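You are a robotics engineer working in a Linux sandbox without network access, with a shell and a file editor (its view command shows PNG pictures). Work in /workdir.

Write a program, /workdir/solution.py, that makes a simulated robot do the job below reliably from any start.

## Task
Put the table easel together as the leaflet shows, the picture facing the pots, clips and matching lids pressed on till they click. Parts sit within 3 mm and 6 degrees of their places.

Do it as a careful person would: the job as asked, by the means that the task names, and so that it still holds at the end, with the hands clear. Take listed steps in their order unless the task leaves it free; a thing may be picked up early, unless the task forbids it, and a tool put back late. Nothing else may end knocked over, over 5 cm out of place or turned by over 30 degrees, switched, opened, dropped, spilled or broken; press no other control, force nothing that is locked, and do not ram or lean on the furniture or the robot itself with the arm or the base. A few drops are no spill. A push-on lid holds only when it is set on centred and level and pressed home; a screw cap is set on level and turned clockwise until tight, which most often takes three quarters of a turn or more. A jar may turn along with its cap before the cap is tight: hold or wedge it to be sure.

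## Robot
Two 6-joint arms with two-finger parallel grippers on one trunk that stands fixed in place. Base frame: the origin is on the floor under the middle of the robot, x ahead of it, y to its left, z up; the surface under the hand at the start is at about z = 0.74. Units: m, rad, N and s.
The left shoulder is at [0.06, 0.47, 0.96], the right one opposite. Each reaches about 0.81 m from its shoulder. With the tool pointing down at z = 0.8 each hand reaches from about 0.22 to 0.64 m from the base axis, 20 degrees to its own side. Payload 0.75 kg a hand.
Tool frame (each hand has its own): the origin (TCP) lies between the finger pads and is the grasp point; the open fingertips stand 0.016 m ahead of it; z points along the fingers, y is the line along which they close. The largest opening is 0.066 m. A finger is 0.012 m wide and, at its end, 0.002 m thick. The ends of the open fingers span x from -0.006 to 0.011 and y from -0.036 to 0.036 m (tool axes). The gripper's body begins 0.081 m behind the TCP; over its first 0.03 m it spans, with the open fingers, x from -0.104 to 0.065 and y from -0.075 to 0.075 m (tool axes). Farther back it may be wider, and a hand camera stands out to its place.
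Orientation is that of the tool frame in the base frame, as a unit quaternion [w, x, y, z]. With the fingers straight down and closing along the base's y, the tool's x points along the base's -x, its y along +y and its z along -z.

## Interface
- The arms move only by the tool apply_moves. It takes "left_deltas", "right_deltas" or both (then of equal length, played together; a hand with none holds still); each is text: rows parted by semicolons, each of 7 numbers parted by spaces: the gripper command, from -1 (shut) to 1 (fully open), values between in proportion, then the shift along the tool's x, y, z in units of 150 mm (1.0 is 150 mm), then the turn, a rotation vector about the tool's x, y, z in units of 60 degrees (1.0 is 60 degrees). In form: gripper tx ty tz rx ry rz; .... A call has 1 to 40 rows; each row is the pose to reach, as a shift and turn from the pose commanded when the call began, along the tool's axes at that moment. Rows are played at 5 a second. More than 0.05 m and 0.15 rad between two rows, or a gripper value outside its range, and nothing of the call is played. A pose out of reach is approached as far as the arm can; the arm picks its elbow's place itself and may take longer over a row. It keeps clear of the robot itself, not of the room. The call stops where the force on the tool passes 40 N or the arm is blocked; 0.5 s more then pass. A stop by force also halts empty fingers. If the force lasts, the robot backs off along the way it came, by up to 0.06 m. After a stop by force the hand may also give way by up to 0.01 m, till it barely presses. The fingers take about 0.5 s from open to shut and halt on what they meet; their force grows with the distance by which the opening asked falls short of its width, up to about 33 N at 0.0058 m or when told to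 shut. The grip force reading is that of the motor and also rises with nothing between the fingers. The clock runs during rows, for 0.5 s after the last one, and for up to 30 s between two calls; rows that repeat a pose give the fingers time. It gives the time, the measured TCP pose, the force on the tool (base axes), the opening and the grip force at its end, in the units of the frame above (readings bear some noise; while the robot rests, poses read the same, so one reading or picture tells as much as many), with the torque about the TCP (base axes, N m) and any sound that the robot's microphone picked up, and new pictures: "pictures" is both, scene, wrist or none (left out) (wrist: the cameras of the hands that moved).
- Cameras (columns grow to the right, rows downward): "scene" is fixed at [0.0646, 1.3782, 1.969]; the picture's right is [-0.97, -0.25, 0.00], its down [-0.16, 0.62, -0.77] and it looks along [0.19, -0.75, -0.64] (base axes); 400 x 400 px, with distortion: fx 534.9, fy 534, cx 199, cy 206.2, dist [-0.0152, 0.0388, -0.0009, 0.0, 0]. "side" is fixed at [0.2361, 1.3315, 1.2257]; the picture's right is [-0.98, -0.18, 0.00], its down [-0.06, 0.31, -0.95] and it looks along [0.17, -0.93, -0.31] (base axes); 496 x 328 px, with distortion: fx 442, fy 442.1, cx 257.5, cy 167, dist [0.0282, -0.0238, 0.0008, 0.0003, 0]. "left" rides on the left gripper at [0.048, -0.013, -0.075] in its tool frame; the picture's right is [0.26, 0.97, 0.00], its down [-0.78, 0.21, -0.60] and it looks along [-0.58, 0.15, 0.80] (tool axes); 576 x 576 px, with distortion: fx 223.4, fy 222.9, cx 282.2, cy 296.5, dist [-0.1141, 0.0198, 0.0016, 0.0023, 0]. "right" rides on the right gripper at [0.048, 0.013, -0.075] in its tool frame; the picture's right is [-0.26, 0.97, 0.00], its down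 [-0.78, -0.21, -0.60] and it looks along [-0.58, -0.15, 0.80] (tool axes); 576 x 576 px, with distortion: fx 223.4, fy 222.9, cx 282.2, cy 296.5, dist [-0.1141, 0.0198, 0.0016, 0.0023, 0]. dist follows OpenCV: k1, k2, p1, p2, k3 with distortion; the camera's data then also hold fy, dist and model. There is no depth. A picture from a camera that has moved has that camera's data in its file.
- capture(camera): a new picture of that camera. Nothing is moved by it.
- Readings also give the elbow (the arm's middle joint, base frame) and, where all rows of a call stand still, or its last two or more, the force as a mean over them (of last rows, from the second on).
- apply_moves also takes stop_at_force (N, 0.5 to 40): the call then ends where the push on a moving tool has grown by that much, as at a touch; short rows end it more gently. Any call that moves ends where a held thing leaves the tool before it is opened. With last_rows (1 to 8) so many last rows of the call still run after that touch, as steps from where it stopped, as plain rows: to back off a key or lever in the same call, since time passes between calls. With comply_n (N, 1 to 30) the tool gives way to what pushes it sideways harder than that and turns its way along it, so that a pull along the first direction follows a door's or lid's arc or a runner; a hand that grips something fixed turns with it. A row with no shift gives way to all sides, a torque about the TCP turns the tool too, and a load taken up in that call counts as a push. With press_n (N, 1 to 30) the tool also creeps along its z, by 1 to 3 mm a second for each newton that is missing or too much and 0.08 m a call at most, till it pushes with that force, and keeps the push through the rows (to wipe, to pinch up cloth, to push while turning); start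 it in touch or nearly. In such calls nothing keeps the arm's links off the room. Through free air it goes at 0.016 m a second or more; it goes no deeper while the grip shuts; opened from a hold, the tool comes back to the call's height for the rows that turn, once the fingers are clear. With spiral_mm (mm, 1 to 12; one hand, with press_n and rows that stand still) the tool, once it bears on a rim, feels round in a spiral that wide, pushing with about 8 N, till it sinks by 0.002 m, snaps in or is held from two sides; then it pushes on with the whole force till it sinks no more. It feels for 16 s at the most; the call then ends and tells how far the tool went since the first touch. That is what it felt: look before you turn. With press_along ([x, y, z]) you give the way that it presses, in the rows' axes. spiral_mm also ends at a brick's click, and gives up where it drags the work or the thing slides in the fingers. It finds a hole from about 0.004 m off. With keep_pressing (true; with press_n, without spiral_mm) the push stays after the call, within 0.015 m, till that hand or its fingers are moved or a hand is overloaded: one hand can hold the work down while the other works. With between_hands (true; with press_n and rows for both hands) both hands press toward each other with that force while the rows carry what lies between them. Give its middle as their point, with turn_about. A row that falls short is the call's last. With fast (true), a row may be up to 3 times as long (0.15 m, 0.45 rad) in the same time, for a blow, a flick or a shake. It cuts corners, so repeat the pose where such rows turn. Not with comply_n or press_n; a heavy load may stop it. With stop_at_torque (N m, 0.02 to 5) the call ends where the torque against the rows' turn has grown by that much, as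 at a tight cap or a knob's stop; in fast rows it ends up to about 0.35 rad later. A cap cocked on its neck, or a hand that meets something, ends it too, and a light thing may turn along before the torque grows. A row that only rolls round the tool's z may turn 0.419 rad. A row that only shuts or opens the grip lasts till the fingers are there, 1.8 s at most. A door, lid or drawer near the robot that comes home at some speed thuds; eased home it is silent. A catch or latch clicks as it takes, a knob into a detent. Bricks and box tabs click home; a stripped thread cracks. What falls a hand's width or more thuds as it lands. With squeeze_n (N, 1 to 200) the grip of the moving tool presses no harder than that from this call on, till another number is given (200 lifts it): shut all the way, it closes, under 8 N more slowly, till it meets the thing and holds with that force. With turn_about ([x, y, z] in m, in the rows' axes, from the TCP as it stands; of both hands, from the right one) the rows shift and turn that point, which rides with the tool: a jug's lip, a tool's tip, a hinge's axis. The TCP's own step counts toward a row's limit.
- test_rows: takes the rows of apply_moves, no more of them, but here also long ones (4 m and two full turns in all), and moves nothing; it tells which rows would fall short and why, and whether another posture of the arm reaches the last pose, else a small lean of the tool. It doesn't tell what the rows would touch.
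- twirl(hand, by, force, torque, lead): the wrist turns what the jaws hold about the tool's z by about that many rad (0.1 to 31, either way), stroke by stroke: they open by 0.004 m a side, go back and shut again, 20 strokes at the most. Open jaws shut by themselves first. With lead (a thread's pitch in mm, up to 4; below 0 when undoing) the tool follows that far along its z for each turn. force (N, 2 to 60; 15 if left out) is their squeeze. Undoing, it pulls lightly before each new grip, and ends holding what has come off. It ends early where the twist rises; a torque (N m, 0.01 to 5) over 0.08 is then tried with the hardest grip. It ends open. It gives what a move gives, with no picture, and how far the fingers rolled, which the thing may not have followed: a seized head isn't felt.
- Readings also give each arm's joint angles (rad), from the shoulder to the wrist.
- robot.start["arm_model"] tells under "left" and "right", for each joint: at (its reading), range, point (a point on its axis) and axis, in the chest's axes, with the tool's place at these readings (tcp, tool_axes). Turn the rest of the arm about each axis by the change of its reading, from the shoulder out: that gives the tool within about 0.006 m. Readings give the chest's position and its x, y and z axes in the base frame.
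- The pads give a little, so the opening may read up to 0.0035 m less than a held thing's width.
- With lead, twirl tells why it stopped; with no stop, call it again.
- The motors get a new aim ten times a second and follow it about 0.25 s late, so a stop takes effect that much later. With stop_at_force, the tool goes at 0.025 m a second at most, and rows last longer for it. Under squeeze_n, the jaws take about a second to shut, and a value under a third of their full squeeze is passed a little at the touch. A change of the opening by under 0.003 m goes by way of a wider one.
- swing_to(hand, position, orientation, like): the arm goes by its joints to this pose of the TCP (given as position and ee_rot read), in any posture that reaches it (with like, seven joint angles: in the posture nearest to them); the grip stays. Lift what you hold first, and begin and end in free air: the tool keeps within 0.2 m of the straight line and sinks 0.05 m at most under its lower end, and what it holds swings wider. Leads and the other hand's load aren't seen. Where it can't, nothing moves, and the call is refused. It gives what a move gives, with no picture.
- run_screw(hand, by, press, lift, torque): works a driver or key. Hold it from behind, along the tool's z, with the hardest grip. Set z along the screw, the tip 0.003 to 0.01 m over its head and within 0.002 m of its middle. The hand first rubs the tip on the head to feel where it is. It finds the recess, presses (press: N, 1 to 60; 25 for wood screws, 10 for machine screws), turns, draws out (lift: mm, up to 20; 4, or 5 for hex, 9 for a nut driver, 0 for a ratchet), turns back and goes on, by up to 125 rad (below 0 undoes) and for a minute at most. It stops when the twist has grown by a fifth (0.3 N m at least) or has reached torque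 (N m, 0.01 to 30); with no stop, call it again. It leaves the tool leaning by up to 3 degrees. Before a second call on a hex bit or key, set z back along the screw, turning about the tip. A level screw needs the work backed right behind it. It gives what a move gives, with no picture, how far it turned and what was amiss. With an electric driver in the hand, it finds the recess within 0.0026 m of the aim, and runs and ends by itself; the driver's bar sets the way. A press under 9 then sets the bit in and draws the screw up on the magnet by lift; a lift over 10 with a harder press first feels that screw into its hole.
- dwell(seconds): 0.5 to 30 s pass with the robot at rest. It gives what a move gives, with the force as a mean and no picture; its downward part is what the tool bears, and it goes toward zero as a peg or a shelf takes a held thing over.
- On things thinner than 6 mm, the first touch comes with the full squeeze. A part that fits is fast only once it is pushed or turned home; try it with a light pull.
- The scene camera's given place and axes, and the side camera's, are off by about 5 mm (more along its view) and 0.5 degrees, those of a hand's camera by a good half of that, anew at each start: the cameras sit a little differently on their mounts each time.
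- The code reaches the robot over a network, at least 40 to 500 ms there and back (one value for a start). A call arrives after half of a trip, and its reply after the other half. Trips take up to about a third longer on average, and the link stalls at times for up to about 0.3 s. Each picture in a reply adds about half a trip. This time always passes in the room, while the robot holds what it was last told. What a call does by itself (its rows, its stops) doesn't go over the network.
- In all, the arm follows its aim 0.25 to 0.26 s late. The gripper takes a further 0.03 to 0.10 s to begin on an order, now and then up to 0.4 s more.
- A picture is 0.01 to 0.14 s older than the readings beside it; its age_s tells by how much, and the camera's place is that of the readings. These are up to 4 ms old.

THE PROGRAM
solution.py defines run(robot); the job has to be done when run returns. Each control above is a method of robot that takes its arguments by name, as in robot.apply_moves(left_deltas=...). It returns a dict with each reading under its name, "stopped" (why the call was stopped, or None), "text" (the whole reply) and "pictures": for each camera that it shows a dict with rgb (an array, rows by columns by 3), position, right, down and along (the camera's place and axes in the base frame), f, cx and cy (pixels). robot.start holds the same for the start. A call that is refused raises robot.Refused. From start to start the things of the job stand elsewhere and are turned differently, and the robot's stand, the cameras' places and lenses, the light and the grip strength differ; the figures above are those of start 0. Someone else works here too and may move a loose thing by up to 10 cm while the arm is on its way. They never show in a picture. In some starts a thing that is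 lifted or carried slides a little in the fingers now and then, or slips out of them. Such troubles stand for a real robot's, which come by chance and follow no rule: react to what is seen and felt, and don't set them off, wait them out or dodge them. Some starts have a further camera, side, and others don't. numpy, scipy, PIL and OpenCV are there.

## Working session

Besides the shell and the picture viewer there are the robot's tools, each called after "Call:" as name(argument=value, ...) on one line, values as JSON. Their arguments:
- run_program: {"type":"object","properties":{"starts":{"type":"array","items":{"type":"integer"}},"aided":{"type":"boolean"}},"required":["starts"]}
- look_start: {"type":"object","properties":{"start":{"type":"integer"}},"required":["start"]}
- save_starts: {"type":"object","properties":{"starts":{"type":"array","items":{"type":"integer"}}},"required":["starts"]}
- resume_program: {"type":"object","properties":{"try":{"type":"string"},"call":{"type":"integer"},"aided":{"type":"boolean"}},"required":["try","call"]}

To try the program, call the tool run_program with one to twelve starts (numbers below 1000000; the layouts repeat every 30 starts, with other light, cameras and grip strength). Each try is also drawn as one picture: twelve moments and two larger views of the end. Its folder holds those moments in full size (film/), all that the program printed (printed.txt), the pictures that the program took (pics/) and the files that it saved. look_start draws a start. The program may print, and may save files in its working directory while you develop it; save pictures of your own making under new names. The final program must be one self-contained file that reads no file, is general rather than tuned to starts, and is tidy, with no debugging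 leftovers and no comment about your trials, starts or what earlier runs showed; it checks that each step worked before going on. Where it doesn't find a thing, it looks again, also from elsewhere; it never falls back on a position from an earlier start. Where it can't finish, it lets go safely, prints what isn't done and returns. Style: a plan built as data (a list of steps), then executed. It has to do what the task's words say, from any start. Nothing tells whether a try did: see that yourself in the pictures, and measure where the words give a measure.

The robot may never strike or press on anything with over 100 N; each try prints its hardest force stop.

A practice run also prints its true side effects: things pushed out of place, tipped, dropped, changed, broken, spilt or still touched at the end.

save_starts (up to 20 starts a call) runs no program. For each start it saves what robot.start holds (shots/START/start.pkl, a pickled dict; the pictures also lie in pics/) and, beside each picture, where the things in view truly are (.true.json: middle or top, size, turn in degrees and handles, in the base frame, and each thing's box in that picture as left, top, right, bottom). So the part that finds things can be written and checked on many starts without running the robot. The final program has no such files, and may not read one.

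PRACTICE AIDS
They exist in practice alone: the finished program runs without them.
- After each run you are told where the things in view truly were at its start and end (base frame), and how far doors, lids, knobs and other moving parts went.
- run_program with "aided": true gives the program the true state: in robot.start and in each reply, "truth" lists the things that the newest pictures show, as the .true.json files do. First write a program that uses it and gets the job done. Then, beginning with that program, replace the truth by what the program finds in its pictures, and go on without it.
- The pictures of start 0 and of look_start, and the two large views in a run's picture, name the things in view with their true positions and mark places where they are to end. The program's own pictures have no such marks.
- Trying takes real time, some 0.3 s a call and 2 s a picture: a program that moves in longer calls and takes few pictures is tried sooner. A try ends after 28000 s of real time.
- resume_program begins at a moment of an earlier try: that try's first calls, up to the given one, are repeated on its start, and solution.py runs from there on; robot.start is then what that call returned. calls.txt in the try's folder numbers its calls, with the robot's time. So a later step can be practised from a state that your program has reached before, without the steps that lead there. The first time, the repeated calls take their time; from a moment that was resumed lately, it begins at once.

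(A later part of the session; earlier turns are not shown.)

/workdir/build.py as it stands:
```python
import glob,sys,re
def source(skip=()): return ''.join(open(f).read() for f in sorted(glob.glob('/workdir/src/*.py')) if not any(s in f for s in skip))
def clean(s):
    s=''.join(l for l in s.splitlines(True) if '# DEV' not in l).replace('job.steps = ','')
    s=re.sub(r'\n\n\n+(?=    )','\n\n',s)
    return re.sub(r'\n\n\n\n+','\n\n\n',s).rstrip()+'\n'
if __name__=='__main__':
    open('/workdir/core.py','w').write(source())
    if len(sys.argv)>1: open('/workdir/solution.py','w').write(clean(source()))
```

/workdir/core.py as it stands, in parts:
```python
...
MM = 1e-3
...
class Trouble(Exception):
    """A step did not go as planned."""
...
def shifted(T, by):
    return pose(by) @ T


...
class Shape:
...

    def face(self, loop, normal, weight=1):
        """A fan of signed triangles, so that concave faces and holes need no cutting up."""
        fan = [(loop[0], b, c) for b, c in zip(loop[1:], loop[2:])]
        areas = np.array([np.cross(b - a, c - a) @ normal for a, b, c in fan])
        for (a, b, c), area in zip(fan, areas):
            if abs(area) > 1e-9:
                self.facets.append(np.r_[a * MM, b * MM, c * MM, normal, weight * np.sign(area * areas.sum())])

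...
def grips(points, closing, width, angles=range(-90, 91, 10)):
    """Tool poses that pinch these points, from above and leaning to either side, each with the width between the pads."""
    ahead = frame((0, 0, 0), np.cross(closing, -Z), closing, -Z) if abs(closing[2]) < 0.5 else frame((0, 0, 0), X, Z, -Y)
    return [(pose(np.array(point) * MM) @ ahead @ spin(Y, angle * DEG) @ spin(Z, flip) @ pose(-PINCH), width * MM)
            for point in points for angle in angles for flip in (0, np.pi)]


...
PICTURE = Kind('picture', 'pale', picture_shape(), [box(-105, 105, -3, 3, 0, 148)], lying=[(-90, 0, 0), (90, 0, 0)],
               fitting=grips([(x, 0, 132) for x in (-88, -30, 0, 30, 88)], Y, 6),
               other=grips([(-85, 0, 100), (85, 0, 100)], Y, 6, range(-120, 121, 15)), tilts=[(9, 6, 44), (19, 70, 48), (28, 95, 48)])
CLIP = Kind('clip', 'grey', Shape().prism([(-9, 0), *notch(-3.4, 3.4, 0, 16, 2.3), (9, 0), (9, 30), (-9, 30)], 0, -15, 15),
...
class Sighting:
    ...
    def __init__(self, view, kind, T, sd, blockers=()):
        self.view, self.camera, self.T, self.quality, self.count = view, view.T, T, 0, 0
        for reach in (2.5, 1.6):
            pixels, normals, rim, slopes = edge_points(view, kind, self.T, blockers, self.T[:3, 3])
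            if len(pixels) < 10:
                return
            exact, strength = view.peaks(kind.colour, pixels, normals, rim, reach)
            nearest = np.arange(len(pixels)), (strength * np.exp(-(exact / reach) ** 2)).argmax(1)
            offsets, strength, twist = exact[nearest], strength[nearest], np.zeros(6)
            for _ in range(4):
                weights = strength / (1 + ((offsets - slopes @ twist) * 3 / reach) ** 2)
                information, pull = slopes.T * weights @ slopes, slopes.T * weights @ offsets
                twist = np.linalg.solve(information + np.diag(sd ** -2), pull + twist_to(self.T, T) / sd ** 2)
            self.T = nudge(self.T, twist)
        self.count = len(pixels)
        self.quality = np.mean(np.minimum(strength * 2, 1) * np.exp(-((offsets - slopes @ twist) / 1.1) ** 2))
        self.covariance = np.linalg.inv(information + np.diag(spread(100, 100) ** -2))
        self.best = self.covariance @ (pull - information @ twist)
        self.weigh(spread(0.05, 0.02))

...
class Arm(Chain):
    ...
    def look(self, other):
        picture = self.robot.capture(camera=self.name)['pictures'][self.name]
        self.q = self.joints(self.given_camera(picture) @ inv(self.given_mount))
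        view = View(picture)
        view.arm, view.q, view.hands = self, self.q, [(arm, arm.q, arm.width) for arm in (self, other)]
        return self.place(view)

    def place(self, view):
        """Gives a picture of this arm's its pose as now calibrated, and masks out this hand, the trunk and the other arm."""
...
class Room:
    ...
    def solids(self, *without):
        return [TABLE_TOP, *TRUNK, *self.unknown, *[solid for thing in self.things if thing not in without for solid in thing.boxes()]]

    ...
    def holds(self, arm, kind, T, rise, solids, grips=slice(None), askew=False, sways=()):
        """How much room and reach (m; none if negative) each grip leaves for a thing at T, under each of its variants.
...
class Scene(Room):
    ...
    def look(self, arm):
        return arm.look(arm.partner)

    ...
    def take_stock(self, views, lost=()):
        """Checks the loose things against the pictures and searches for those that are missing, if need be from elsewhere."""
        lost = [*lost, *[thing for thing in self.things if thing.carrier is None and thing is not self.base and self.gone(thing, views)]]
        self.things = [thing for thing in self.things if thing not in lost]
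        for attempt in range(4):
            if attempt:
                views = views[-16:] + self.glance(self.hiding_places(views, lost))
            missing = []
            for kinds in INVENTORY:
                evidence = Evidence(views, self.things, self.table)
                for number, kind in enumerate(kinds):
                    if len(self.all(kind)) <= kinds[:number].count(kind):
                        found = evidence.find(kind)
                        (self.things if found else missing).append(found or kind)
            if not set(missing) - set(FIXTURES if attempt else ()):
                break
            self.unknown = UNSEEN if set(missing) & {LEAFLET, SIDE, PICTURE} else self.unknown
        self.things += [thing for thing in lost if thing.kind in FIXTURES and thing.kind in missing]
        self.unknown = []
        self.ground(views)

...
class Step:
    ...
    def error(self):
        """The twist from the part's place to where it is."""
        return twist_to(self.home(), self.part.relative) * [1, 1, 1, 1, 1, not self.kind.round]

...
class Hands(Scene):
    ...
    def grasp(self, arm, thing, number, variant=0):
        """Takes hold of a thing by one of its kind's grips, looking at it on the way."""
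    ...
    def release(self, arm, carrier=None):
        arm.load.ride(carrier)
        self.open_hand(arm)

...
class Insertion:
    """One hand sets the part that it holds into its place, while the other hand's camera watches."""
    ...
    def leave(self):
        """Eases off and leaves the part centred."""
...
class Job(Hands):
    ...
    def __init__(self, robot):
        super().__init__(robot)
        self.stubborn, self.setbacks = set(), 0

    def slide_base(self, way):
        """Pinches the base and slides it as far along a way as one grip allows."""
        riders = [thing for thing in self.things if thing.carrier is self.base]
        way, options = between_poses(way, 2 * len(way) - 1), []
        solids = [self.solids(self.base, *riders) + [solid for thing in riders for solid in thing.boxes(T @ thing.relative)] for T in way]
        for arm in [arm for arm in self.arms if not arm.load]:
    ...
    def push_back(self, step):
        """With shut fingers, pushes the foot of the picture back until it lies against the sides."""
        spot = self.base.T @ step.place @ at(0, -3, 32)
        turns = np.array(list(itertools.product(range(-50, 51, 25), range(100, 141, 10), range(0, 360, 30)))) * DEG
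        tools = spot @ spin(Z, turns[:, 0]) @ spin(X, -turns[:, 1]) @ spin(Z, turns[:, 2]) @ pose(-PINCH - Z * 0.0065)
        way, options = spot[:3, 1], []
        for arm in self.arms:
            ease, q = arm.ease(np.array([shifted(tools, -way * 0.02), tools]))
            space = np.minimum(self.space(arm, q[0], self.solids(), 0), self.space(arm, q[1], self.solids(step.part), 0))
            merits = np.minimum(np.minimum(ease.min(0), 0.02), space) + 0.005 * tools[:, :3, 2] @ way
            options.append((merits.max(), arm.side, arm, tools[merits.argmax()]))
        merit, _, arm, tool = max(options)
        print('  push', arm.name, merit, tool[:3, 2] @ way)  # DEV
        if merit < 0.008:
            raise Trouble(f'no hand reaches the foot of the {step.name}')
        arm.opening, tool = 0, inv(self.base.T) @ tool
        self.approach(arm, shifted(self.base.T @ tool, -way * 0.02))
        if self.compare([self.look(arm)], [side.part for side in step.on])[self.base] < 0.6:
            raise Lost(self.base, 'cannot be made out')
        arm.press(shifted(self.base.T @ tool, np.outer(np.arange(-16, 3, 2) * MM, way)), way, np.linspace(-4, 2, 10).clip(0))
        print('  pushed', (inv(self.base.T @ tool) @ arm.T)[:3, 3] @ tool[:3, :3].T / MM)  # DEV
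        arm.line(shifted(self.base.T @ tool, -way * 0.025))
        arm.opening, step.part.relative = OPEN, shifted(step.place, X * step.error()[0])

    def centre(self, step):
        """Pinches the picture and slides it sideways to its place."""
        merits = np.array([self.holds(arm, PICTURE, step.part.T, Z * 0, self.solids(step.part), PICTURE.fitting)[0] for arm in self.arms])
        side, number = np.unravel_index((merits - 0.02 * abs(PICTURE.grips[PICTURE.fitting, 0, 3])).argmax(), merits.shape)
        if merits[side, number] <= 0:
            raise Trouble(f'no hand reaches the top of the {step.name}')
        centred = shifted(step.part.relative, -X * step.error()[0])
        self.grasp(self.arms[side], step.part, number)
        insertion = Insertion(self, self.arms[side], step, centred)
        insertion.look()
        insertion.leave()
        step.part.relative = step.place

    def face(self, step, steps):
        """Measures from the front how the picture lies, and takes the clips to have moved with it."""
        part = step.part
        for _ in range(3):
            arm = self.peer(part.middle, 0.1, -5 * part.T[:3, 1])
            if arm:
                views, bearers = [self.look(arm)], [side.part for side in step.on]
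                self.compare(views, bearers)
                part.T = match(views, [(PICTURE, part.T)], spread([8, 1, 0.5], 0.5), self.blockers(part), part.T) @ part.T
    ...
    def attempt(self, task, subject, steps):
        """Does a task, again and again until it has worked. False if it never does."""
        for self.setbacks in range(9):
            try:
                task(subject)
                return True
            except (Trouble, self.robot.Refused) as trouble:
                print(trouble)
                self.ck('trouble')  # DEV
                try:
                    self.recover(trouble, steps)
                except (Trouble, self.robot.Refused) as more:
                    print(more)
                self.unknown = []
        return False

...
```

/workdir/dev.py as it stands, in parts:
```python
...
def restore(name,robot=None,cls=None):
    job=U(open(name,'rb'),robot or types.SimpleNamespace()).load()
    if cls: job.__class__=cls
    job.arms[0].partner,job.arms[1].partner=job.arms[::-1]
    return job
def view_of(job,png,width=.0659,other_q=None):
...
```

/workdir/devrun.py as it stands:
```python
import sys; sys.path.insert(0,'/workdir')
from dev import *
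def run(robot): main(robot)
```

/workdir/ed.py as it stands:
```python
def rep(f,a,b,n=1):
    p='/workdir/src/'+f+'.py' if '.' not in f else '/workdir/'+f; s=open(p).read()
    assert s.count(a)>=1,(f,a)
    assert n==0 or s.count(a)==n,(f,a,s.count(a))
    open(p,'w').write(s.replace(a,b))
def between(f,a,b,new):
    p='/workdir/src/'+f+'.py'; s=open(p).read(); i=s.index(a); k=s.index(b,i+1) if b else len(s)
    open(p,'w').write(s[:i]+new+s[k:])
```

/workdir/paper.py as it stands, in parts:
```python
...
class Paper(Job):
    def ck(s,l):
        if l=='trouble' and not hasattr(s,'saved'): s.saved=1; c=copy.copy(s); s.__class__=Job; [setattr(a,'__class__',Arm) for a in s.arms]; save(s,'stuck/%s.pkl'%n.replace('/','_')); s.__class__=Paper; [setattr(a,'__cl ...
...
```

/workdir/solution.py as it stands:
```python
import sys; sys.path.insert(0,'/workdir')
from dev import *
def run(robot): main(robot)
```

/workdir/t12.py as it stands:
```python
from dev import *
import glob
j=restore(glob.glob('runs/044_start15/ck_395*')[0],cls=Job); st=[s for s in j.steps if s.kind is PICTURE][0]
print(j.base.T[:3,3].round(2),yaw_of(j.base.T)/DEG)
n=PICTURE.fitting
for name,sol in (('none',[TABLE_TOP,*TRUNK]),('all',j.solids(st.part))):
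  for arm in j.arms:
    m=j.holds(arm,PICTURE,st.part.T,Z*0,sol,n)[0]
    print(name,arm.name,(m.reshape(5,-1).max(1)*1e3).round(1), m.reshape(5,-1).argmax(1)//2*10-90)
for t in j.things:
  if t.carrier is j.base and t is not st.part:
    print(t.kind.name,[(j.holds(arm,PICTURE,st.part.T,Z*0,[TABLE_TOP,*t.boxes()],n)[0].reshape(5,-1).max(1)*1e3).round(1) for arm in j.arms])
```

```bash
cd /workdir; python3 - <<'E'
from ed import *
rep('d_parts','''other=grips([(-85, 0, 100), (85, 0, 100)], Y, 6, range(-120, 121, 15)), tilts=[(9, 6, 44), (19, 70, 48), (28, 95, 48)])''',
'''other=grips([(-85, 0, 100), (85, 0, 100)], Y, 6, range(-120, 121, 15)) + grips([(0, 0, 140)], Y, 6, range(-60, 61, 15)),
               tilts=[(9, 6, 44), (19, 70, 48), (28, 95, 48)])''')
rep('l_job','''        if merit < 0.008:
            raise Trouble(f'no hand reaches the foot of the {step.name}')
''','''        if merit < 0.008:
            return
''')
rep('l_job','''"""With shut fingers, pushes the foot of the picture back until it lies against the sides."""''','''"""With shut fingers, pushes the foot of the picture back until it lies against the sides, if a hand can get at it."""''')
between('l_job','''    def centre(self''','''    def face(''','''    def centre(self, step):
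        """Pinches the picture and slides it sideways to its place. False if no hand can get at it."""
        merits = np.array([self.holds(arm, PICTURE, step.part.T, Z * 0, self.solids(step.part))[0] for arm in self.arms])
        side, number = np.unravel_index((merits - 0.02 * abs(PICTURE.grips[:, 0, 3]) - (merits <= 0)).argmax(), merits.shape)
        if merits[side, number] <= 0:
            return False
        arm, centred = self.arms[side], shifted(step.part.relative, -X * step.error()[0])
        try:
            self.grasp(arm, step.part, number)
            insertion = Insertion(self, arm, step, centred)
            insertion.look()
            insertion.leave()
        except Lost as lost:
            raise Trouble(lost) from lost  # it has not been lifted, so there is no need to search for it
        finally:
            if arm.load:
                self.release(arm, self.base)
            step.part.carrier, step.part.relative = self.base, step.place
        return True

''')
rep('l_job','''        for _ in range(4):
            sideways, back, _, tilt = self.face(picture, steps)[:4]
            if abs(sideways) > 2 * MM:
                self.centre(picture)
            elif (back + 0.115 * tilt) / 2 < -2 * MM:  # it rests on the sides 0.115 m up, so both tell where its foot is
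                self.push_back(picture)
            else:
                break
''','''        for attempt in range(4):
            sideways, back, _, tilt = self.face(picture, steps)[:4]
            foot = (back + 0.115 * tilt) / 2  # it rests on the sides 0.115 m up, so both tell where its foot is
            moved = abs(sideways) > 2 * MM and self.centre(picture)
            if attempt and not moved and foot > -2 * MM:
                break
            self.push_back(picture)
''')
E
python3 build.py; cat >> t12.py <<'E'
for arm in j.arms:
    m=j.holds(arm,PICTURE,st.part.T,Z*0,j.solids(st.part))[0]; print(m[-18:].round(4), m.argmax(), len(m))
E
python3 t12.py | tail -6; grep -n "push \|pushed\|face" runs/044_start*/log.txt | cut -c1-120
```

```text
clip [array([-1.2,  0.8, 12. , 12. , 12. ]), array([ 6.7, -1.1,  1.5, -0.3, -0.1])]
clip [array([-1.2,  0.8,  2. , -0.2,  6.9]), array([12. , 12. , 12. , -0.3, -0.1])]
[-0.0208 -0.0208 -0.0184 -0.0183 -0.0146 -0.0147 -0.0119 -0.0122 -0.0087
 -0.009  -0.0051 -0.0054 -0.0013 -0.0016  0.0012  0.0014 -0.0043 -0.015 ] 273 276
[-0.015  -0.0044  0.0004  0.0008 -0.0042 -0.0037 -0.0101 -0.0097 -0.016
 -0.0155 -0.0212 -0.0208 -0.0257 -0.0254 -0.0293 -0.029  -0.0317 -0.0316] 261 276
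runs/044_start11/log.txt:203:    face 0.78 [-1.2 -4.5  0.5 -2.3  0.1  0.1]
runs/044_start11/log.txt:204:  push right 0.023001837780471678 0.9848077530122112
runs/044_start11/log.txt:205:  pushed [ 0.77746811  1.96294668 -0.08135738]
runs/044_start11/log.txt:206:    face 0.91 [-0.5  0.7 -0.1 -0.1  0.1  0. ]
runs/044_start12/log.txt:232:    face 0.87 [ 1.1 -4.6  0.8 -2.5  0.1  0.1]
runs/044_start12/log.txt:233:  push right 0.021318095490220252 0.8516507396391465
runs/044_start12/log.txt:234:  pushed [-0.42440365  1.98553125  0.74480487]
runs/044_start12/log.txt:235:    face 0.89 [ 1.1  0.8 -0.1 -0.1  0.3 -0.1]
runs/044_start13/log.txt:209:    face 0.88 [ 3.1 -7.6  0.8 -3.4 -0.2 -0.3]
runs/044_start13/log.txt:217:    face 0.78 [ 1.1 -3.2 -0.4 -1.4  0.4  0.1]
runs/044_start13/log.txt:218:  push right 0.02156780877082165 0.8516507396391467
runs/044_start13/log.txt:219:  pushed [0.56128331 4.34744738 0.96498295]
runs/044_start13/log.txt:220:    face 0.84 [ 2.6  0.5  0.4  0.1  0.1 -0.1]
runs/044_start13/log.txt:226:    face 0.88 [ 1.2 -1.1 -0.4 -1.9  0.1 -0.2]
runs/044_start13/log.txt:227:  push right 0.023592632618161163 0.8516507396391461
runs/044_start13/log.txt:228:  pushed [1.03506645 3.69902287 0.03719566]
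runs/044_start15/log.txt:202:    face 0.79 [ 2.6 -2.8 -0.6 -1.6 -0.   0.9]
runs/044_start15/log.txt:204:    face 0.8 [ 2.7 -3.3 -0.8 -2.   0.1  1.3]
runs/044_start15/log.txt:206:    face 0.85 [ 1.5 -1.8 -0.6 -1.3  0.2  0. ]
runs/044_start15/log.txt:207:  push right 0.024698463103929542 0.9396926207859081
runs/044_start15/log.txt:208:  pushed [-1.35596891  2.26295766 -0.2814184 ]
runs/044_start15/log.txt:209:    face 0.88 [ 1.3  1.5 -0.3 -0.1 -0.1 -0.2]
runs/044_start17/log.txt:218:    face 0.89 [-0.5 -2.1  0.5 -1.2  0.2  0. ]
runs/044_start17/log.txt:219:  push right 0.02194825504881208 0.8516507396391522
runs/044_start17/log.txt:220:  pushed [-1.72067485  2.88946679  1.25889612]
runs/044_start17/log.txt:221:    face 0.91 [-1.1  1.2 -0.1  0.   0.1 -0.1]
runs/044_start19/log.txt:208:    face 0.86 [ 3.  -7.1 -0.  -4.  -0.3 -0.1]
runs/044_start19/log.txt:214:    face 0.79 [ 0.2 -1.8 -0.7 -1.   0.5  0.4]
runs/044_start20/log.txt:240:    face 0.89 [-0.2 -2.6 -0.4 -2.3 -0.1  0.2]
runs/044_start20/log.txt:241:  push left 0.023423764643056188 0.8516507396391465
runs/044_start20/log.txt:242:  pushed [0.74380648 1.79672214 0.5729685 ]
runs/044_start20/log.txt:243:    face 0.92 [ 0.1  1.5 -0.7 -0.7 -0.2  0. ]
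runs/044_start22/log.txt:206:    face 0.84 [ 1.8 -1.6 -0.3 -1.5 -0.2 -0.5]
runs/044_start22/log.txt:207:  push right 0.02352920763359495 0.8516507396391461
runs/044_start22/log.txt:208:  pushed [ 1.33527459  1.77001645 -0.9554362 ]
runs/044_start22/log.txt:209:    face 0.88 [ 0.6  1.2 -0.3  0.2 -0.1 -0.1]
runs/044_start24/log.txt:197:    face 0.83 [ 0.8 -4.2  0.3 -2.  -0.3 -0.3]
runs/044_start24/log.txt:198:  push right 0.023103632211056144 0.9848077530122018
runs/044_start24/log.txt:199:  pushed [-3.37095061  1.91704302  1.40381554]
runs/044_start24/log.txt:200:    face 0.92 [-0.5 -0.8  0.1 -0.4 -0.1 -0. ]
```

```bash
cd /workdir; python3 - <<'E'
from ed import *
rep('l_job','''        self.stubborn, self.setbacks = set(), 0
''','''        self.stubborn, self.setbacks = set(), 0

    @property
    def troubles(self):
        """All that can go wrong; a ValueError comes of a fit or a search that has nothing to work on."""
        return Trouble, self.robot.Refused, ValueError
''')
rep('l_job','except (Trouble, self.robot.Refused) as','except self.troubles as',0)
rep('l_job','''                print(trouble)
                self.ck('trouble')  # DEV''','''                print(trouble)
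                isinstance(trouble, ValueError) and print('END', __import__('traceback').format_exc()[-300:])  # DEV
                self.ck('trouble')  # DEV''')
rep('dev.py',"""    job.arms[0].partner,job.arms[1].partner=job.arms[::-1]
    return job""","""    job.arms[0].partner,job.arms[1].partner=job.arms[::-1]
    return job""")
E
cat > ex.py <<'E'
import sys,numpy as np
R=[l.split() for f in sys.argv[1:] for l in open(f) if 'EXPO' in l]
e=np.array([[float(r[-11]),float(r[-10]),float(r[-8]),float(r[-6]),float(r[-4]),float(r[-1][:-1])] for r in R])
print(len(e),'max>0.05',(e[:,2]>.05).sum(),'>0.1',(e[:,2]>.1).sum(),'>0.15',(e[:,2]>.15).sum(),'mean',e[:,2].clip(0).mean().round(3),'z',e[:,3].mean().round(3),'len',e[:,4].sum(),'time',e[:,5].sum().round(),e[:,5].max())
E
python3 ex.py o1.txt o2.txt; python3 build.py; export OMP_NUM_THREADS=1 OPENBLAS_NUM_THREADS=1
(timeout 560 python3 paper.py -r 9 10 11 12 13 15 16 17 18 19 > o1.txt 2>&1 &  timeout 560 python3 paper.py -r 20 21 22 23 24 25 26 27 28 29 > o2.txt 2>&1; wait); grep -h "#####\|NOROUTE\|^no \|^the \|Error" o1.txt o2.txt; python3 ex.py o1.txt o2.txt
```

```text
186 max>0.05 41 >0.1 14 >0.15 2 mean 0.03 z 0.915 len 5317.0 time 92.0 7.5
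##### 9 not done [] 48s
##### 10 not done [] 53s
##### 11 not done [] 65s
##### 12 not done [] 57s
##### 13 not done [] 47s
##### 15 not done [] 43s
##### 16 not done [] 64s
##### 17 not done [] 54s
##### 18 not done [] 71s
##### 19 not done [] 49s
##### 20 not done [] 78s
##### 21 not done [] 79s
##### 22 not done [] 55s
##### 23 not done [] 53s
##### 24 not done [] 53s
##### 25 not done [] 42s
##### 26 not done [] 62s
##### 27 not done [] 55s
##### 28 not done [] 44s
##### 29 not done [] 32s
347 max>0.05 85 >0.1 32 >0.15 9 mean 0.033 z 0.924 len 10459.0 time 221.0 13.2
```

```bash
cd /workdir; cp devrun.py solution.py
```

```text
(no output)
```

Call:
run_program(starts=[57,58,59,36,38,44,45,49,31,32])

```text
start 57: the program ran to its end; ended at 963 s after 550 calls; force stops 1, the hardest at 40 N; side effects: ea rail1 is still touched; picture: runs/045_start57/film.png
truly, at the start (base frame, m): easel base middle [0.502, -0.017, 0.75], turned 170.0 degrees; green easel side middle [0.433, -0.312, 0.833], turned -121.0 degrees; green easel side middle [0.397, -0.372, 0.833], turned -121.0 degrees; orange cross rail middle [0.5, 0.244, 0.771], turned -97.0 degrees; orange cross rail middle [0.323, 0.016, 0.757], turned -96.0 degrees; picture board middle [0.551, 0.238, 0.828], turned -97.0 degrees; yellow paint pot middle [0.271, -0.319, 0.762], turned 13.0 degrees; red paint pot middle [0.636, -0.21, 0.762], turned 99.0 degrees; brown paint pot middle [0.356, -0.19, 0.762], turned 103.0 degrees; black picture clip middle [0.282, 0.246, 0.755], turned 62.0 degrees; black picture clip middle [0.317, 0.339, 0.755], turned -48.0 degrees; yellow pot lid middle [0.268, -0.391, 0.746], turned -107.0 degrees; red pot lid middle [0.259, 0.042, 0.746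], turned 92.0 degrees; brown pot lid middle [0.458, -0.193, 0.746], turned -127.0 degrees; slotted rest middle [0.5, 0.244, 0.753], turned -97.0 degrees; slotted block middle [0.425, -0.348, 0.755], turned -121.0 degrees
truly, at the end (base frame, m): easel base middle [0.333, -0.01, 0.75], turned 100.0 degrees; green easel side middle [0.317, -0.206, 0.755], turned -80.0 degrees; green easel side middle [0.284, 0.13, 0.764], turned -86.0 degrees; orange cross rail middle [0.355, -0.01, 0.782], turned -86.0 degrees; orange cross rail middle [0.233, -0.019, 0.801], turned -63.0 degrees; picture board middle [0.281, -0.024, 0.795], turned 94.0 degrees; yellow paint pot middle [0.271, -0.319, 0.762], turned 13.0 degrees; red paint pot middle [0.636, -0.21, 0.762], turned 99.0 degrees; brown paint pot middle [0.36, -0.193, 0.762], turned 104.0 degrees; black picture clip middle [0.282, 0.246, 0.755], turned 62.0 degrees; black picture clip middle [0.317, 0.339, 0.755], turned -48.0 degrees; yellow pot lid middle [0.268, -0.391, 0.746], turned -107.0 degrees; red pot lid middle [0.251, 0.517, 0.746], turned 166.0 degrees; brown pot lid middle [0.458, -0.193, 0.746], turned -127.0 degrees; slotted block middle [0.425, -0.348, 0.755], turned -121.0 degrees; slotted rest middle [0.493, 0.245, 0.753], turned -96.0 degrees
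   #62 apply_moves stopped: stopped in row 1 (left hand): the force on the tool passed its limit at 40 N (the readings are from after the stop); the c
the lower rail does not go in
the lower rail is not quite in its place
the picture is not in its place
the picture has shifted
the picture is not in its place
the picture is nowhere to be seen
the picture is not in its place
the picture is nowhere to be seen
the picture is not in its place
END not done: ['picture', 'left clip', 'right clip', 'yellow pot', 'red pot', 'brown pot', 'yellow lid', 'red lid', 'brown lid'] cpu 244

start 58: the program ran to its end; ended at 806 s after 398 calls; force stops 0; side effects: none; picture: runs/045_start58/film.png
truly, at the start (base frame, m): easel base middle [0.411, -0.05, 0.75], turned -97.0 degrees; green easel side middle [0.427, -0.26, 0.833], turned -81.0 degrees; green easel side middle [0.438, -0.329, 0.833], turned -81.0 degrees; orange cross rail middle [0.309, 0.326, 0.764], turned -5.0 degrees; orange cross rail middle [0.545, 0.36, 0.757], turned 102.0 degrees; picture board middle [0.49, 0.308, 0.828], turned -92.0 degrees; yellow paint pot middle [0.247, -0.381, 0.762], turned -55.0 degrees; red paint pot middle [0.222, -0.1, 0.762], turned -165.0 degrees; brown paint pot middle [0.212, -0.263, 0.762], turned -119.0 degrees; black picture clip middle [0.322, 0.179, 0.755], turned -65.0 degrees; black picture clip middle [0.573, 0.167, 0.755], turned -145.0 degrees; yellow pot lid middle [0.231, 0.052, 0.746], turned -41.0 degrees; red pot lid middle [0.225, -0.183, 0.746], turned -66.0 degrees; brown pot lid middle [0.313, -0.42, 0.746], turned 95.0 degrees; slotted block middle [0.443, -0.292, 0.755], turned -81.0 degrees; slotted rest middle [0.438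, 0.31, 0.753], turned -92.0 degrees
truly, at the end (base frame, m): easel base middle [0.416, 0.019, 0.75], turned -61.0 degrees; green easel side middle [0.605, 0.247, 0.816], turned 112.0 degrees; green easel side middle [0.684, 0.154, 0.775], turned 43.0 degrees; orange cross rail middle [0.544, 0.336, 0.744], turned -30.0 degrees; orange cross rail middle [0.414, -0.001, 0.777], turned 119.0 degrees; picture board middle [0.419, 0.265, 0.829], turned -7.0 degrees; yellow paint pot middle [0.247, -0.381, 0.762], turned -55.0 degrees; red paint pot middle [0.222, -0.1, 0.762], turned -165.0 degrees; brown paint pot middle [0.212, -0.263, 0.762], turned -119.0 degrees; black picture clip middle [0.335, 0.148, 0.755], turned -54.0 degrees; black picture clip middle [0.573, 0.167, 0.755], turned -145.0 degrees; yellow pot lid middle [0.231, 0.052, 0.746], turned -41.0 degrees; red pot lid middle [0.225, -0.183, 0.746], turned -66.0 degrees; brown pot lid middle [0.313, -0.42, 0.746], turned 95.0 degrees; slotted block middle [0.443, -0.292, 0.755], turned -81.0 degrees; slotted rest middle [0.402, 0.189, 0.774], turned -7.0 degrees
the lower rail does not go in
the picture is not in its place
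the picture is nowhere to be seen
the picture is not in its place
   #318 apply_moves stopped: stopped in row 14 (right hand): the arm was blocked (hand on something outside); the commanded pose is now the measured o
the right arm was held up: stopped in row 14 (right hand): the arm was blocked (hand on something outside); the commanded pose is now the measured one
the picture is nowhere to be seen
no hand can bring the picture there
the clip is not in its place
no hand can bring the picture there
the picture is not between the fingers
the picture is not in its place
END not done: ['picture', 'left clip', 'right clip', 'yellow pot', 'red pot', 'brown pot', 'yellow lid', 'red lid', 'brown lid'] cpu 210

start 59: the program ran to its end; ended at 644 s after 408 calls; force stops 0; side effects: none; picture: runs/045_start59/film.png
truly, at the start (base frame, m): easel base middle [0.519, -0.136, 0.75], turned 1.0 degrees; green easel side middle [0.5, -0.301, 0.833], turned -93.0 degrees; green easel side middle [0.497, -0.371, 0.833], turned -93.0 degrees; orange cross rail middle [0.263, 0.158, 0.757], turned 96.0 degrees; orange cross rail middle [0.271, -0.077, 0.757], turned 88.0 degrees; picture board middle [0.443, 0.206, 0.828], turned -100.0 degrees; yellow paint pot middle [0.629, -0.396, 0.762], turned -145.0 degrees; red paint pot middle [0.296, -0.234, 0.762], turned 178.0 degrees; brown paint pot middle [0.352, -0.457, 0.762], turned -169.0 degrees; black picture clip middle [0.342, 0.379, 0.755], turned -36.0 degrees; black picture clip middle [0.364, 0.039, 0.755], turned 49.0 degrees; yellow pot lid middle [0.574, -0.512, 0.746], turned 1.0 degrees; red pot lid middle [0.458, -0.586, 0.746], turned 136.0 degrees; brown pot lid middle [0.349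, -0.353, 0.746], turned 145.0 degrees; slotted rest middle [0.392, 0.215, 0.753], turned -100.0 degrees; slotted block middle [0.51, -0.336, 0.755], turned -93.0 degrees
truly, at the end (base frame, m): easel base middle [0.441, -0.042, 0.75], turned -10.0 degrees; green easel side middle [0.358, 0.003, 0.823], turned -10.0 degrees; green easel side middle [0.535, -0.029, 0.823], turned -10.0 degrees; orange cross rail middle [0.451, 0.017, 0.895], turned -10.0 degrees; orange cross rail middle [0.439, -0.055, 0.779], turned -10.0 degrees; picture board middle [0.444, -0.023, 0.856], turned -10.0 degrees; yellow paint pot middle [0.356, -0.095, 0.768], turned -109.0 degrees; red paint pot middle [0.43, -0.108, 0.768], turned 125.0 degrees; brown paint pot middle [0.503, -0.121, 0.768], turned -136.0 degrees; black picture clip middle [0.388, 0.005, 0.922], turned 170.0 degrees; black picture clip middle [0.506, -0.017, 0.922], turned 170.0 degrees; yellow pot lid middle [0.356, -0.095, 0.789], turned 6.0 degrees; red pot lid middle [0.43, -0.108, 0.789], turned 141.0 degrees; brown pot lid middle [0.503, -0.121, 0.789], turned 164.0 degrees; slotted block middle [0.508, -0.336, 0.755], turned -93.0 degrees; slotted rest middle [0.391, 0.216, 0.753], turned -100.0 degrees
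END not done: [] cpu 128

start 36: the program ran to its end; ended at 1001 s after 505 calls; force stops 0; side effects: none; picture: runs/045_start36/film.png
truly, at the start (base frame, m): easel base middle [0.525, -0.004, 0.75], turned -180.0 degrees; green easel side middle [0.48, -0.225, 0.833], turned -114.0 degrees; green easel side middle [0.451, -0.289, 0.833], turned -114.0 degrees; orange cross rail middle [0.556, 0.264, 0.771], turned -107.0 degrees; orange cross rail middle [0.329, 0.301, 0.757], turned -83.0 degrees; picture board middle [0.605, 0.249, 0.828], turned -107.0 degrees; yellow paint pot middle [0.457, -0.533, 0.762], turned -121.0 degrees; red paint pot middle [0.628, -0.206, 0.762], turned -25.0 degrees; brown paint pot middle [0.651, -0.271, 0.762], turned 1.0 degrees; black picture clip middle [0.432, 0.239, 0.755], turned -61.0 degrees; black picture clip middle [0.316, 0.097, 0.755], turned 106.0 degrees; yellow pot lid middle [0.341, -0.328, 0.746], turned -168.0 degrees; red pot lid middle [0.325, -0.415, 0.746], turned 141.0 degrees; brown pot lid middle [0.325, -0.106, 0.746], turned 35.0 degrees; slotted block middle [0.476, -0.261, 0.755], turned -114.0 degrees; slotted rest middle [0.556, 0.264, 0.753], turned -107.0 degrees
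truly, at the end (base frame, m): easel base middle [0.41, 0.028, 0.75], turned -58.0 degrees; green easel side middle [0.454, 0.185, 0.815], turned -87.0 degrees; green easel side middle [0.484, -0.125, 0.759], turned 122.0 degrees; orange cross rail middle [0.403, 0.02, 0.784], turned -58.0 degrees; orange cross rail middle [0.541, 0.11, 0.759], turned 103.0 degrees; picture board middle [0.484, 0.055, 0.772], turned -58.0 degrees; yellow paint pot middle [0.457, -0.533, 0.762], turned -121.0 degrees; red paint pot middle [0.628, -0.206, 0.762], turned -25.0 degrees; brown paint pot middle [0.651, -0.271, 0.762], turned 1.0 degrees; black picture clip middle [0.419, 0.322, 0.755], turned 152.0 degrees; black picture clip middle [0.283, 0.173, 0.755], turned -90.0 degrees; yellow pot lid middle [0.341, -0.328, 0.746], turned -168.0 degrees; red pot lid middle [0.325, -0.415, 0.746], turned 141.0 degrees; brown pot lid middle [0.325, -0.106, 0.746], turned 35.0 degrees; slotted block middle [0.476, -0.261, 0.755], turned -114.0 degrees; slotted rest middle [0.554, 0.265, 0.753], turned -106.0 degrees
the lower rail does not go in
the lower rail is not quite in its place
the picture is not quite in its place
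the picture has shifted
the picture is nowhere to be seen
no hand can bring the picture there
END not done: ['picture', 'left clip', 'right clip', 'yellow pot', 'red pot', 'brown pot', 'yellow lid', 'red lid', 'brown lid'] cpu 221

start 38: the program ran to its end; ended at 672 s after 400 calls; force stops 0; side effects: none; picture: runs/045_start38/film.png
truly, at the start (base frame, m): easel base middle [0.503, -0.022, 0.75], turned -94.0 degrees; green easel side middle [0.527, -0.252, 0.833], turned -116.0 degrees; green easel side middle [0.496, -0.315, 0.833], turned -116.0 degrees; orange cross rail middle [0.34, 0.259, 0.757], turned -82.0 degrees; orange cross rail middle [0.428, 0.312, 0.771], turned -77.0 degrees; picture board middle [0.53, 0.336, 0.828], turned -77.0 degrees; yellow paint pot middle [0.362, -0.28, 0.762], turned 96.0 degrees; red paint pot middle [0.662, -0.154, 0.762], turned 62.0 degrees; brown paint pot middle [0.654, -0.291, 0.762], turned -90.0 degrees; black picture clip middle [0.321, 0.04, 0.755], turned -25.0 degrees; black picture clip middle [0.302, 0.104, 0.755], turned -137.0 degrees; yellow pot lid middle [0.333, -0.043, 0.746], turned -120.0 degrees; red pot lid middle [0.346, -0.124, 0.746], turned -173.0 degrees; brown pot lid middle [0.327, -0.377, 0.746], turned 101.0 degrees; slotted block middle [0.521, -0.289, 0.755], turned -116.0 degrees; slotted rest middle [0.479, 0.324, 0.753], turned -77.0 degrees
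truly, at the end (base frame, m): easel base middle [0.466, 0.029, 0.75], turned -37.0 degrees; green easel side middle [0.412, 0.106, 0.823], turned -37.0 degrees; green easel side middle [0.556, -0.001, 0.823], turned -36.0 degrees; orange cross rail middle [0.502, 0.077, 0.895], turned -36.0 degrees; orange cross rail middle [0.459, 0.018, 0.779], turned 143.0 degrees; picture board middle [0.478, 0.044, 0.856], turned -37.0 degrees; yellow paint pot middle [0.366, 0.019, 0.768], turned 156.0 degrees; red paint pot middle [0.426, -0.024, 0.768], turned 69.0 degrees; brown paint pot middle [0.486, -0.07, 0.768], turned -83.0 degrees; black picture clip middle [0.537, 0.022, 0.922], turned -36.0 degrees; black picture clip middle [0.441, 0.094, 0.922], turned -37.0 degrees; yellow pot lid middle [0.366, 0.019, 0.789], turned -65.0 degrees; red pot lid middle [0.426, -0.024, 0.789], turned 134.0 degrees; brown pot lid middle [0.486, -0.07, 0.789], turned 108.0 degrees; slotted rest middle [0.479, 0.324, 0.753], turned -77.0 degrees; slotted block middle [0.521, -0.288, 0.755], turned -116.0 degrees
END not done: [] cpu 129

start 44: the program ran to its end; ended at 853 s after 500 calls; force stops 0; side effects: none; picture: runs/045_start44/film.png
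truly, at the start (base frame, m): easel base middle [0.574, -0.034, 0.75], turned -97.0 degrees; green easel side middle [0.63, -0.265, 0.833], turned -73.0 degrees; green easel side middle [0.651, -0.332, 0.833], turned -73.0 degrees; orange cross rail middle [0.514, 0.25, 0.771], turned -69.0 degrees; orange cross rail middle [0.355, 0.083, 0.757], turned -93.0 degrees; picture board middle [0.563, 0.269, 0.828], turned -69.0 degrees; yellow paint pot middle [0.371, -0.201, 0.762], turned 23.0 degrees; red paint pot middle [0.438, -0.229, 0.762], turned 172.0 degrees; brown paint pot middle [0.399, -0.43, 0.762], turned 118.0 degrees; black picture clip middle [0.325, 0.224, 0.755], turned 171.0 degrees; black picture clip middle [0.423, -0.061, 0.755], turned 162.0 degrees; yellow pot lid middle [0.62, -0.432, 0.746], turned -135.0 degrees; red pot lid middle [0.48, -0.357, 0.746], turned -42.0 degrees; brown pot lid middle [0.362, -0.051, 0.746], turned 70.0 degrees; slotted rest middle [0.514, 0.25, 0.753], turned -69.0 degrees
truly, at the end (base frame, m): easel base middle [0.424, -0.014, 0.75], turned -83.0 degrees; green easel side middle [0.443, 0.079, 0.823], turned -84.0 degrees; green easel side middle [0.464, -0.1, 0.823], turned -83.0 degrees; orange cross rail middle [0.411, -0.015, 0.779], turned -83.0 degrees; orange cross rail middle [0.484, -0.006, 0.895], turned -83.0 degrees; picture board middle [0.443, -0.011, 0.856], turned -83.0 degrees; yellow paint pot middle [0.348, 0.054, 0.768], turned 29.0 degrees; red paint pot middle [0.357, -0.02, 0.768], turned -123.0 degrees; brown paint pot middle [0.365, -0.095, 0.768], turned -116.0 degrees; black picture clip middle [0.454, 0.05, 0.922], turned 97.0 degrees; black picture clip middle [0.467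, -0.069, 0.922], turned -83.0 degrees; yellow pot lid middle [0.348, 0.054, 0.789], turned -84.0 degrees; red pot lid middle [0.357, -0.02, 0.789], turned 70.0 degrees; brown pot lid middle [0.365, -0.095, 0.789], turned 109.0 degrees; slotted rest middle [0.513, 0.25, 0.753], turned -69.0 degrees
no hand can bring the clip there
END not done: [] cpu 172

start 45: the program ran to its end; ended at 698 s after 472 calls; force stops 0; side effects: none; picture: runs/045_start45/film.png
truly, at the start (base frame, m): easel base middle [0.443, -0.1, 0.75], turned -90.0 degrees; green easel side middle [0.544, -0.369, 0.833], turned -110.0 degrees; green easel side middle [0.52, -0.435, 0.833], turned -110.0 degrees; orange cross rail middle [0.537, 0.221, 0.771], turned -63.0 degrees; orange cross rail middle [0.369, 0.321, 0.757], turned -105.0 degrees; picture board middle [0.584, 0.244, 0.828], turned -63.0 degrees; yellow paint pot middle [0.302, -0.441, 0.762], turned 55.0 degrees; red paint pot middle [0.401, -0.276, 0.762], turned 154.0 degrees; brown paint pot middle [0.272, -0.111, 0.762], turned 177.0 degrees; black picture clip middle [0.292, -0.006, 0.755], turned -71.0 degrees; black picture clip middle [0.244, 0.079, 0.755], turned -2.0 degrees; yellow pot lid middle [0.59, -0.208, 0.746], turned -165.0 degrees; red pot lid middle [0.424, -0.355, 0.746], turned 170.0 degrees; brown pot lid middle [0.319, -0.33, 0.746], turned -54.0 degrees; slotted block middle [0.543, -0.406, 0.755], turned -110.0 degrees; slotted rest middle [0.537, 0.221, 0.753], turned -63.0 degrees
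truly, at the end (base frame, m): easel base middle [0.444, -0.07, 0.75], turned -82.0 degrees; green easel side middle [0.461, 0.023, 0.823], turned -81.0 degrees; green easel side middle [0.486, -0.155, 0.823], turned -82.0 degrees; orange cross rail middle [0.431, -0.072, 0.779], turned -82.0 degrees; orange cross rail middle [0.504, -0.062, 0.895], turned -82.0 degrees; picture board middle [0.463, -0.067, 0.856], turned -82.0 degrees; yellow paint pot middle [0.367, -0.005, 0.768], turned 126.0 degrees; red paint pot middle [0.377, -0.081, 0.768], turned -137.0 degrees; brown paint pot middle [0.388, -0.153, 0.768], turned -115.0 degrees; black picture clip middle [0.489, -0.124, 0.922], turned -81.0 degrees; black picture clip middle [0.472, -0.005, 0.922], turned 98.0 degrees; yellow pot lid middle [0.367, -0.005, 0.789], turned 173.0 degrees; red pot lid middle [0.377, -0.081, 0.789], turned -107.0 degrees; brown pot lid middle [0.388, -0.153, 0.789], turned 1.0 degrees; slotted block middle [0.543, -0.406, 0.755], turned -110.0 degrees; slotted rest middle [0.538, 0.221, 0.753], turned -64.0 degrees
the lower rail does not go in
END not done: [] cpu 139

start 49: the program ran to its end; ended at 802 s after 448 calls; force stops 0; side effects: none; picture: runs/045_start49/film.png
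truly, at the start (base frame, m): easel base middle [0.479, -0.024, 0.75], turned 83.0 degrees; green easel side middle [0.545, -0.316, 0.833], turned -77.0 degrees; green easel side middle [0.561, -0.384, 0.833], turned -77.0 degrees; orange cross rail middle [0.344, 0.322, 0.757], turned -131.0 degrees; orange cross rail middle [0.444, 0.261, 0.757], turned 93.0 degrees; picture board middle [0.656, 0.244, 0.828], turned -89.0 degrees; yellow paint pot middle [0.525, -0.469, 0.762], turned -165.0 degrees; red paint pot middle [0.652, -0.13, 0.762], turned 95.0 degrees; brown paint pot middle [0.306, -0.157, 0.762], turned -23.0 degrees; black picture clip middle [0.329, 0.09, 0.755], turned 10.0 degrees; black picture clip middle [0.514, 0.373, 0.755], turned 10.0 degrees; yellow pot lid middle [0.365, -0.299, 0.746], turned -151.0 degrees; red pot lid middle [0.38, -0.215, 0.746], turned 19.0 degrees; brown pot lid middle [0.346, -0.406, 0.746], turned 130.0 degrees; slotted block middle [0.564, -0.347, 0.755], turned -77.0 degrees
truly, at the end (base frame, m): easel base middle [0.423, -0.014, 0.75], turned -23.0 degrees; green easel side middle [0.352, 0.049, 0.823], turned -23.0 degrees; green easel side middle [0.517, -0.022, 0.823], turned -23.0 degrees; orange cross rail middle [0.446, 0.041, 0.895], turned 157.0 degrees; orange cross rail middle [0.418, -0.026, 0.779], turned 157.0 degrees; picture board middle [0.429, 0.004, 0.856], turned -23.0 degrees; yellow paint pot middle [0.327, -0.046, 0.768], turned -90.0 degrees; red paint pot middle [0.396, -0.076, 0.768], turned 162.0 degrees; brown paint pot middle [0.465, -0.105, 0.768], turned -49.0 degrees; black picture clip middle [0.491, -0.003, 0.922], turned 157.0 degrees; black picture clip middle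 [0.381, 0.044, 0.922], turned 157.0 degrees; yellow pot lid middle [0.327, -0.046, 0.789], turned -68.0 degrees; red pot lid middle [0.396, -0.076, 0.789], turned -48.0 degrees; brown pot lid middle [0.465, -0.105, 0.789], turned 137.0 degrees; slotted block middle [0.564, -0.347, 0.755], turned -77.0 degrees
END not done: [] cpu 153

start 31: the program ran to its end; ended at 834 s after 427 calls; force stops 0; side effects: none; picture: runs/045_start31/film.png
truly, at the start (base frame, m): easel base middle [0.511, 0.129, 0.75], turned -7.0 degrees; green easel side middle [0.676, -0.102, 0.833], turned -83.0 degrees; green easel side middle [0.685, -0.172, 0.833], turned -83.0 degrees; orange cross rail middle [0.52, 0.433, 0.771], turned -90.0 degrees; orange cross rail middle [0.468, 0.433, 0.771], turned -90.0 degrees; picture board middle [0.572, 0.432, 0.828], turned -90.0 degrees; yellow paint pot middle [0.426, -0.071, 0.762], turned 140.0 degrees; red paint pot middle [0.538, -0.036, 0.762], turned -142.0 degrees; brown paint pot middle [0.389, -0.205, 0.762], turned -90.0 degrees; black picture clip middle [0.652, 0.278, 0.755], turned 6.0 degrees; black picture clip middle [0.34, 0.344, 0.755], turned -109.0 degrees; yellow pot lid middle [0.355, -0.033, 0.746], turned 86.0 degrees; red pot lid middle [0.456, -0.211, 0.746], turned 125.0 degrees; brown pot lid middle [0.496, -0.326, 0.746], turned -82.0 degrees; slotted rest middle [0.52, 0.433, 0.753], turned -90.0 degrees; slotted block middle [0.691, -0.136, 0.755], turned -83.0 degrees
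truly, at the end (base frame, m): easel base middle [0.469, 0.067, 0.75], turned -36.0 degrees; green easel side middle [0.559, 0.038, 0.823], turned -36.0 degrees; green easel side middle [0.414, 0.143, 0.823], turned -36.0 degrees; orange cross rail middle [0.462, 0.056, 0.779], turned 144.0 degrees; orange cross rail middle [0.504, 0.115, 0.895], turned 144.0 degrees; picture board middle [0.481, 0.082, 0.856], turned -36.0 degrees; yellow paint pot middle [0.369, 0.056, 0.768], turned -170.0 degrees; red paint pot middle [0.43, 0.012, 0.768], turned -126.0 degrees; brown paint pot middle [0.49, -0.032, 0.768], turned -92.0 degrees; black picture clip middle [0.54, 0.061, 0.922], turned -36.0 degrees; black picture clip middle [0.443, 0.131, 0.922], turned 144.0 degrees; yellow pot lid middle [0.369, 0.056, 0.789], turned 112.0 degrees; red pot lid middle [0.43, 0.012, 0.789], turned 106.0 degrees; brown pot lid middle [0.49, -0.032, 0.789], turned -90.0 degrees; slotted rest middle [0.524, 0.432, 0.753], turned -90.0 degrees
END not done: [] cpu 143

start 32: the program ran to its end; ended at 774 s after 470 calls; force stops 0; side effects: none; picture: runs/045_start32/film.png
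truly, at the start (base frame, m): easel base middle [0.604, -0.042, 0.75], turned -101.0 degrees; green easel side middle [0.572, -0.274, 0.833], turned -72.0 degrees; green easel side middle [0.594, -0.341, 0.833], turned -72.0 degrees; orange cross rail middle [0.547, 0.151, 0.744], turned 19.0 degrees; orange cross rail middle [0.473, 0.341, 0.757], turned 93.0 degrees; picture board middle [0.67, 0.291, 0.828], turned -77.0 degrees; yellow paint pot middle [0.465, -0.394, 0.762], turned 88.0 degrees; red paint pot middle [0.455, -0.257, 0.762], turned -170.0 degrees; brown paint pot middle [0.713, -0.283, 0.762], turned 2.0 degrees; black picture clip middle [0.378, 0.038, 0.755], turned 141.0 degrees; black picture clip middle [0.365, 0.154, 0.755], turned 84.0 degrees; yellow pot lid middle [0.427, -0.096, 0.746], turned -104.0 degrees; red pot lid middle [0.403, -0.451, 0.746], turned 77.0 degrees; brown pot lid middle [0.388, -0.343, 0.746], turned 55.0 degrees; slotted block middle [0.593, -0.304, 0.755], turned -72.0 degrees; slotted rest middle [0.619, 0.279, 0.753], turned -77.0 degrees
truly, at the end (base frame, m): easel base middle [0.422, -0.084, 0.75], turned -80.0 degrees; green easel side middle [0.467, -0.167, 0.823], turned -80.0 degrees; green easel side middle [0.435, 0.01, 0.823], turned -80.0 degrees; orange cross rail middle [0.409, -0.086, 0.779], turned 100.0 degrees; orange cross rail middle [0.481, -0.073, 0.895], turned 100.0 degrees; picture board middle [0.441, -0.081, 0.856], turned -80.0 degrees; yellow paint pot middle [0.343, -0.021, 0.768], turned 142.0 degrees; red paint pot middle [0.356, -0.095, 0.768], turned -98.0 degrees; brown paint pot middle [0.369, -0.169, 0.768], turned -53.0 degrees; black picture clip middle [0.469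, -0.137, 0.922], turned 101.0 degrees; black picture clip middle [0.448, -0.019, 0.922], turned 100.0 degrees; yellow pot lid middle [0.343, -0.021, 0.789], turned -52.0 degrees; red pot lid middle [0.356, -0.095, 0.789], turned 178.0 degrees; brown pot lid middle [0.369, -0.169, 0.789], turned 140.0 degrees; slotted block middle [0.593, -0.304, 0.755], turned -72.0 degrees
END not done: [] cpu 166
```

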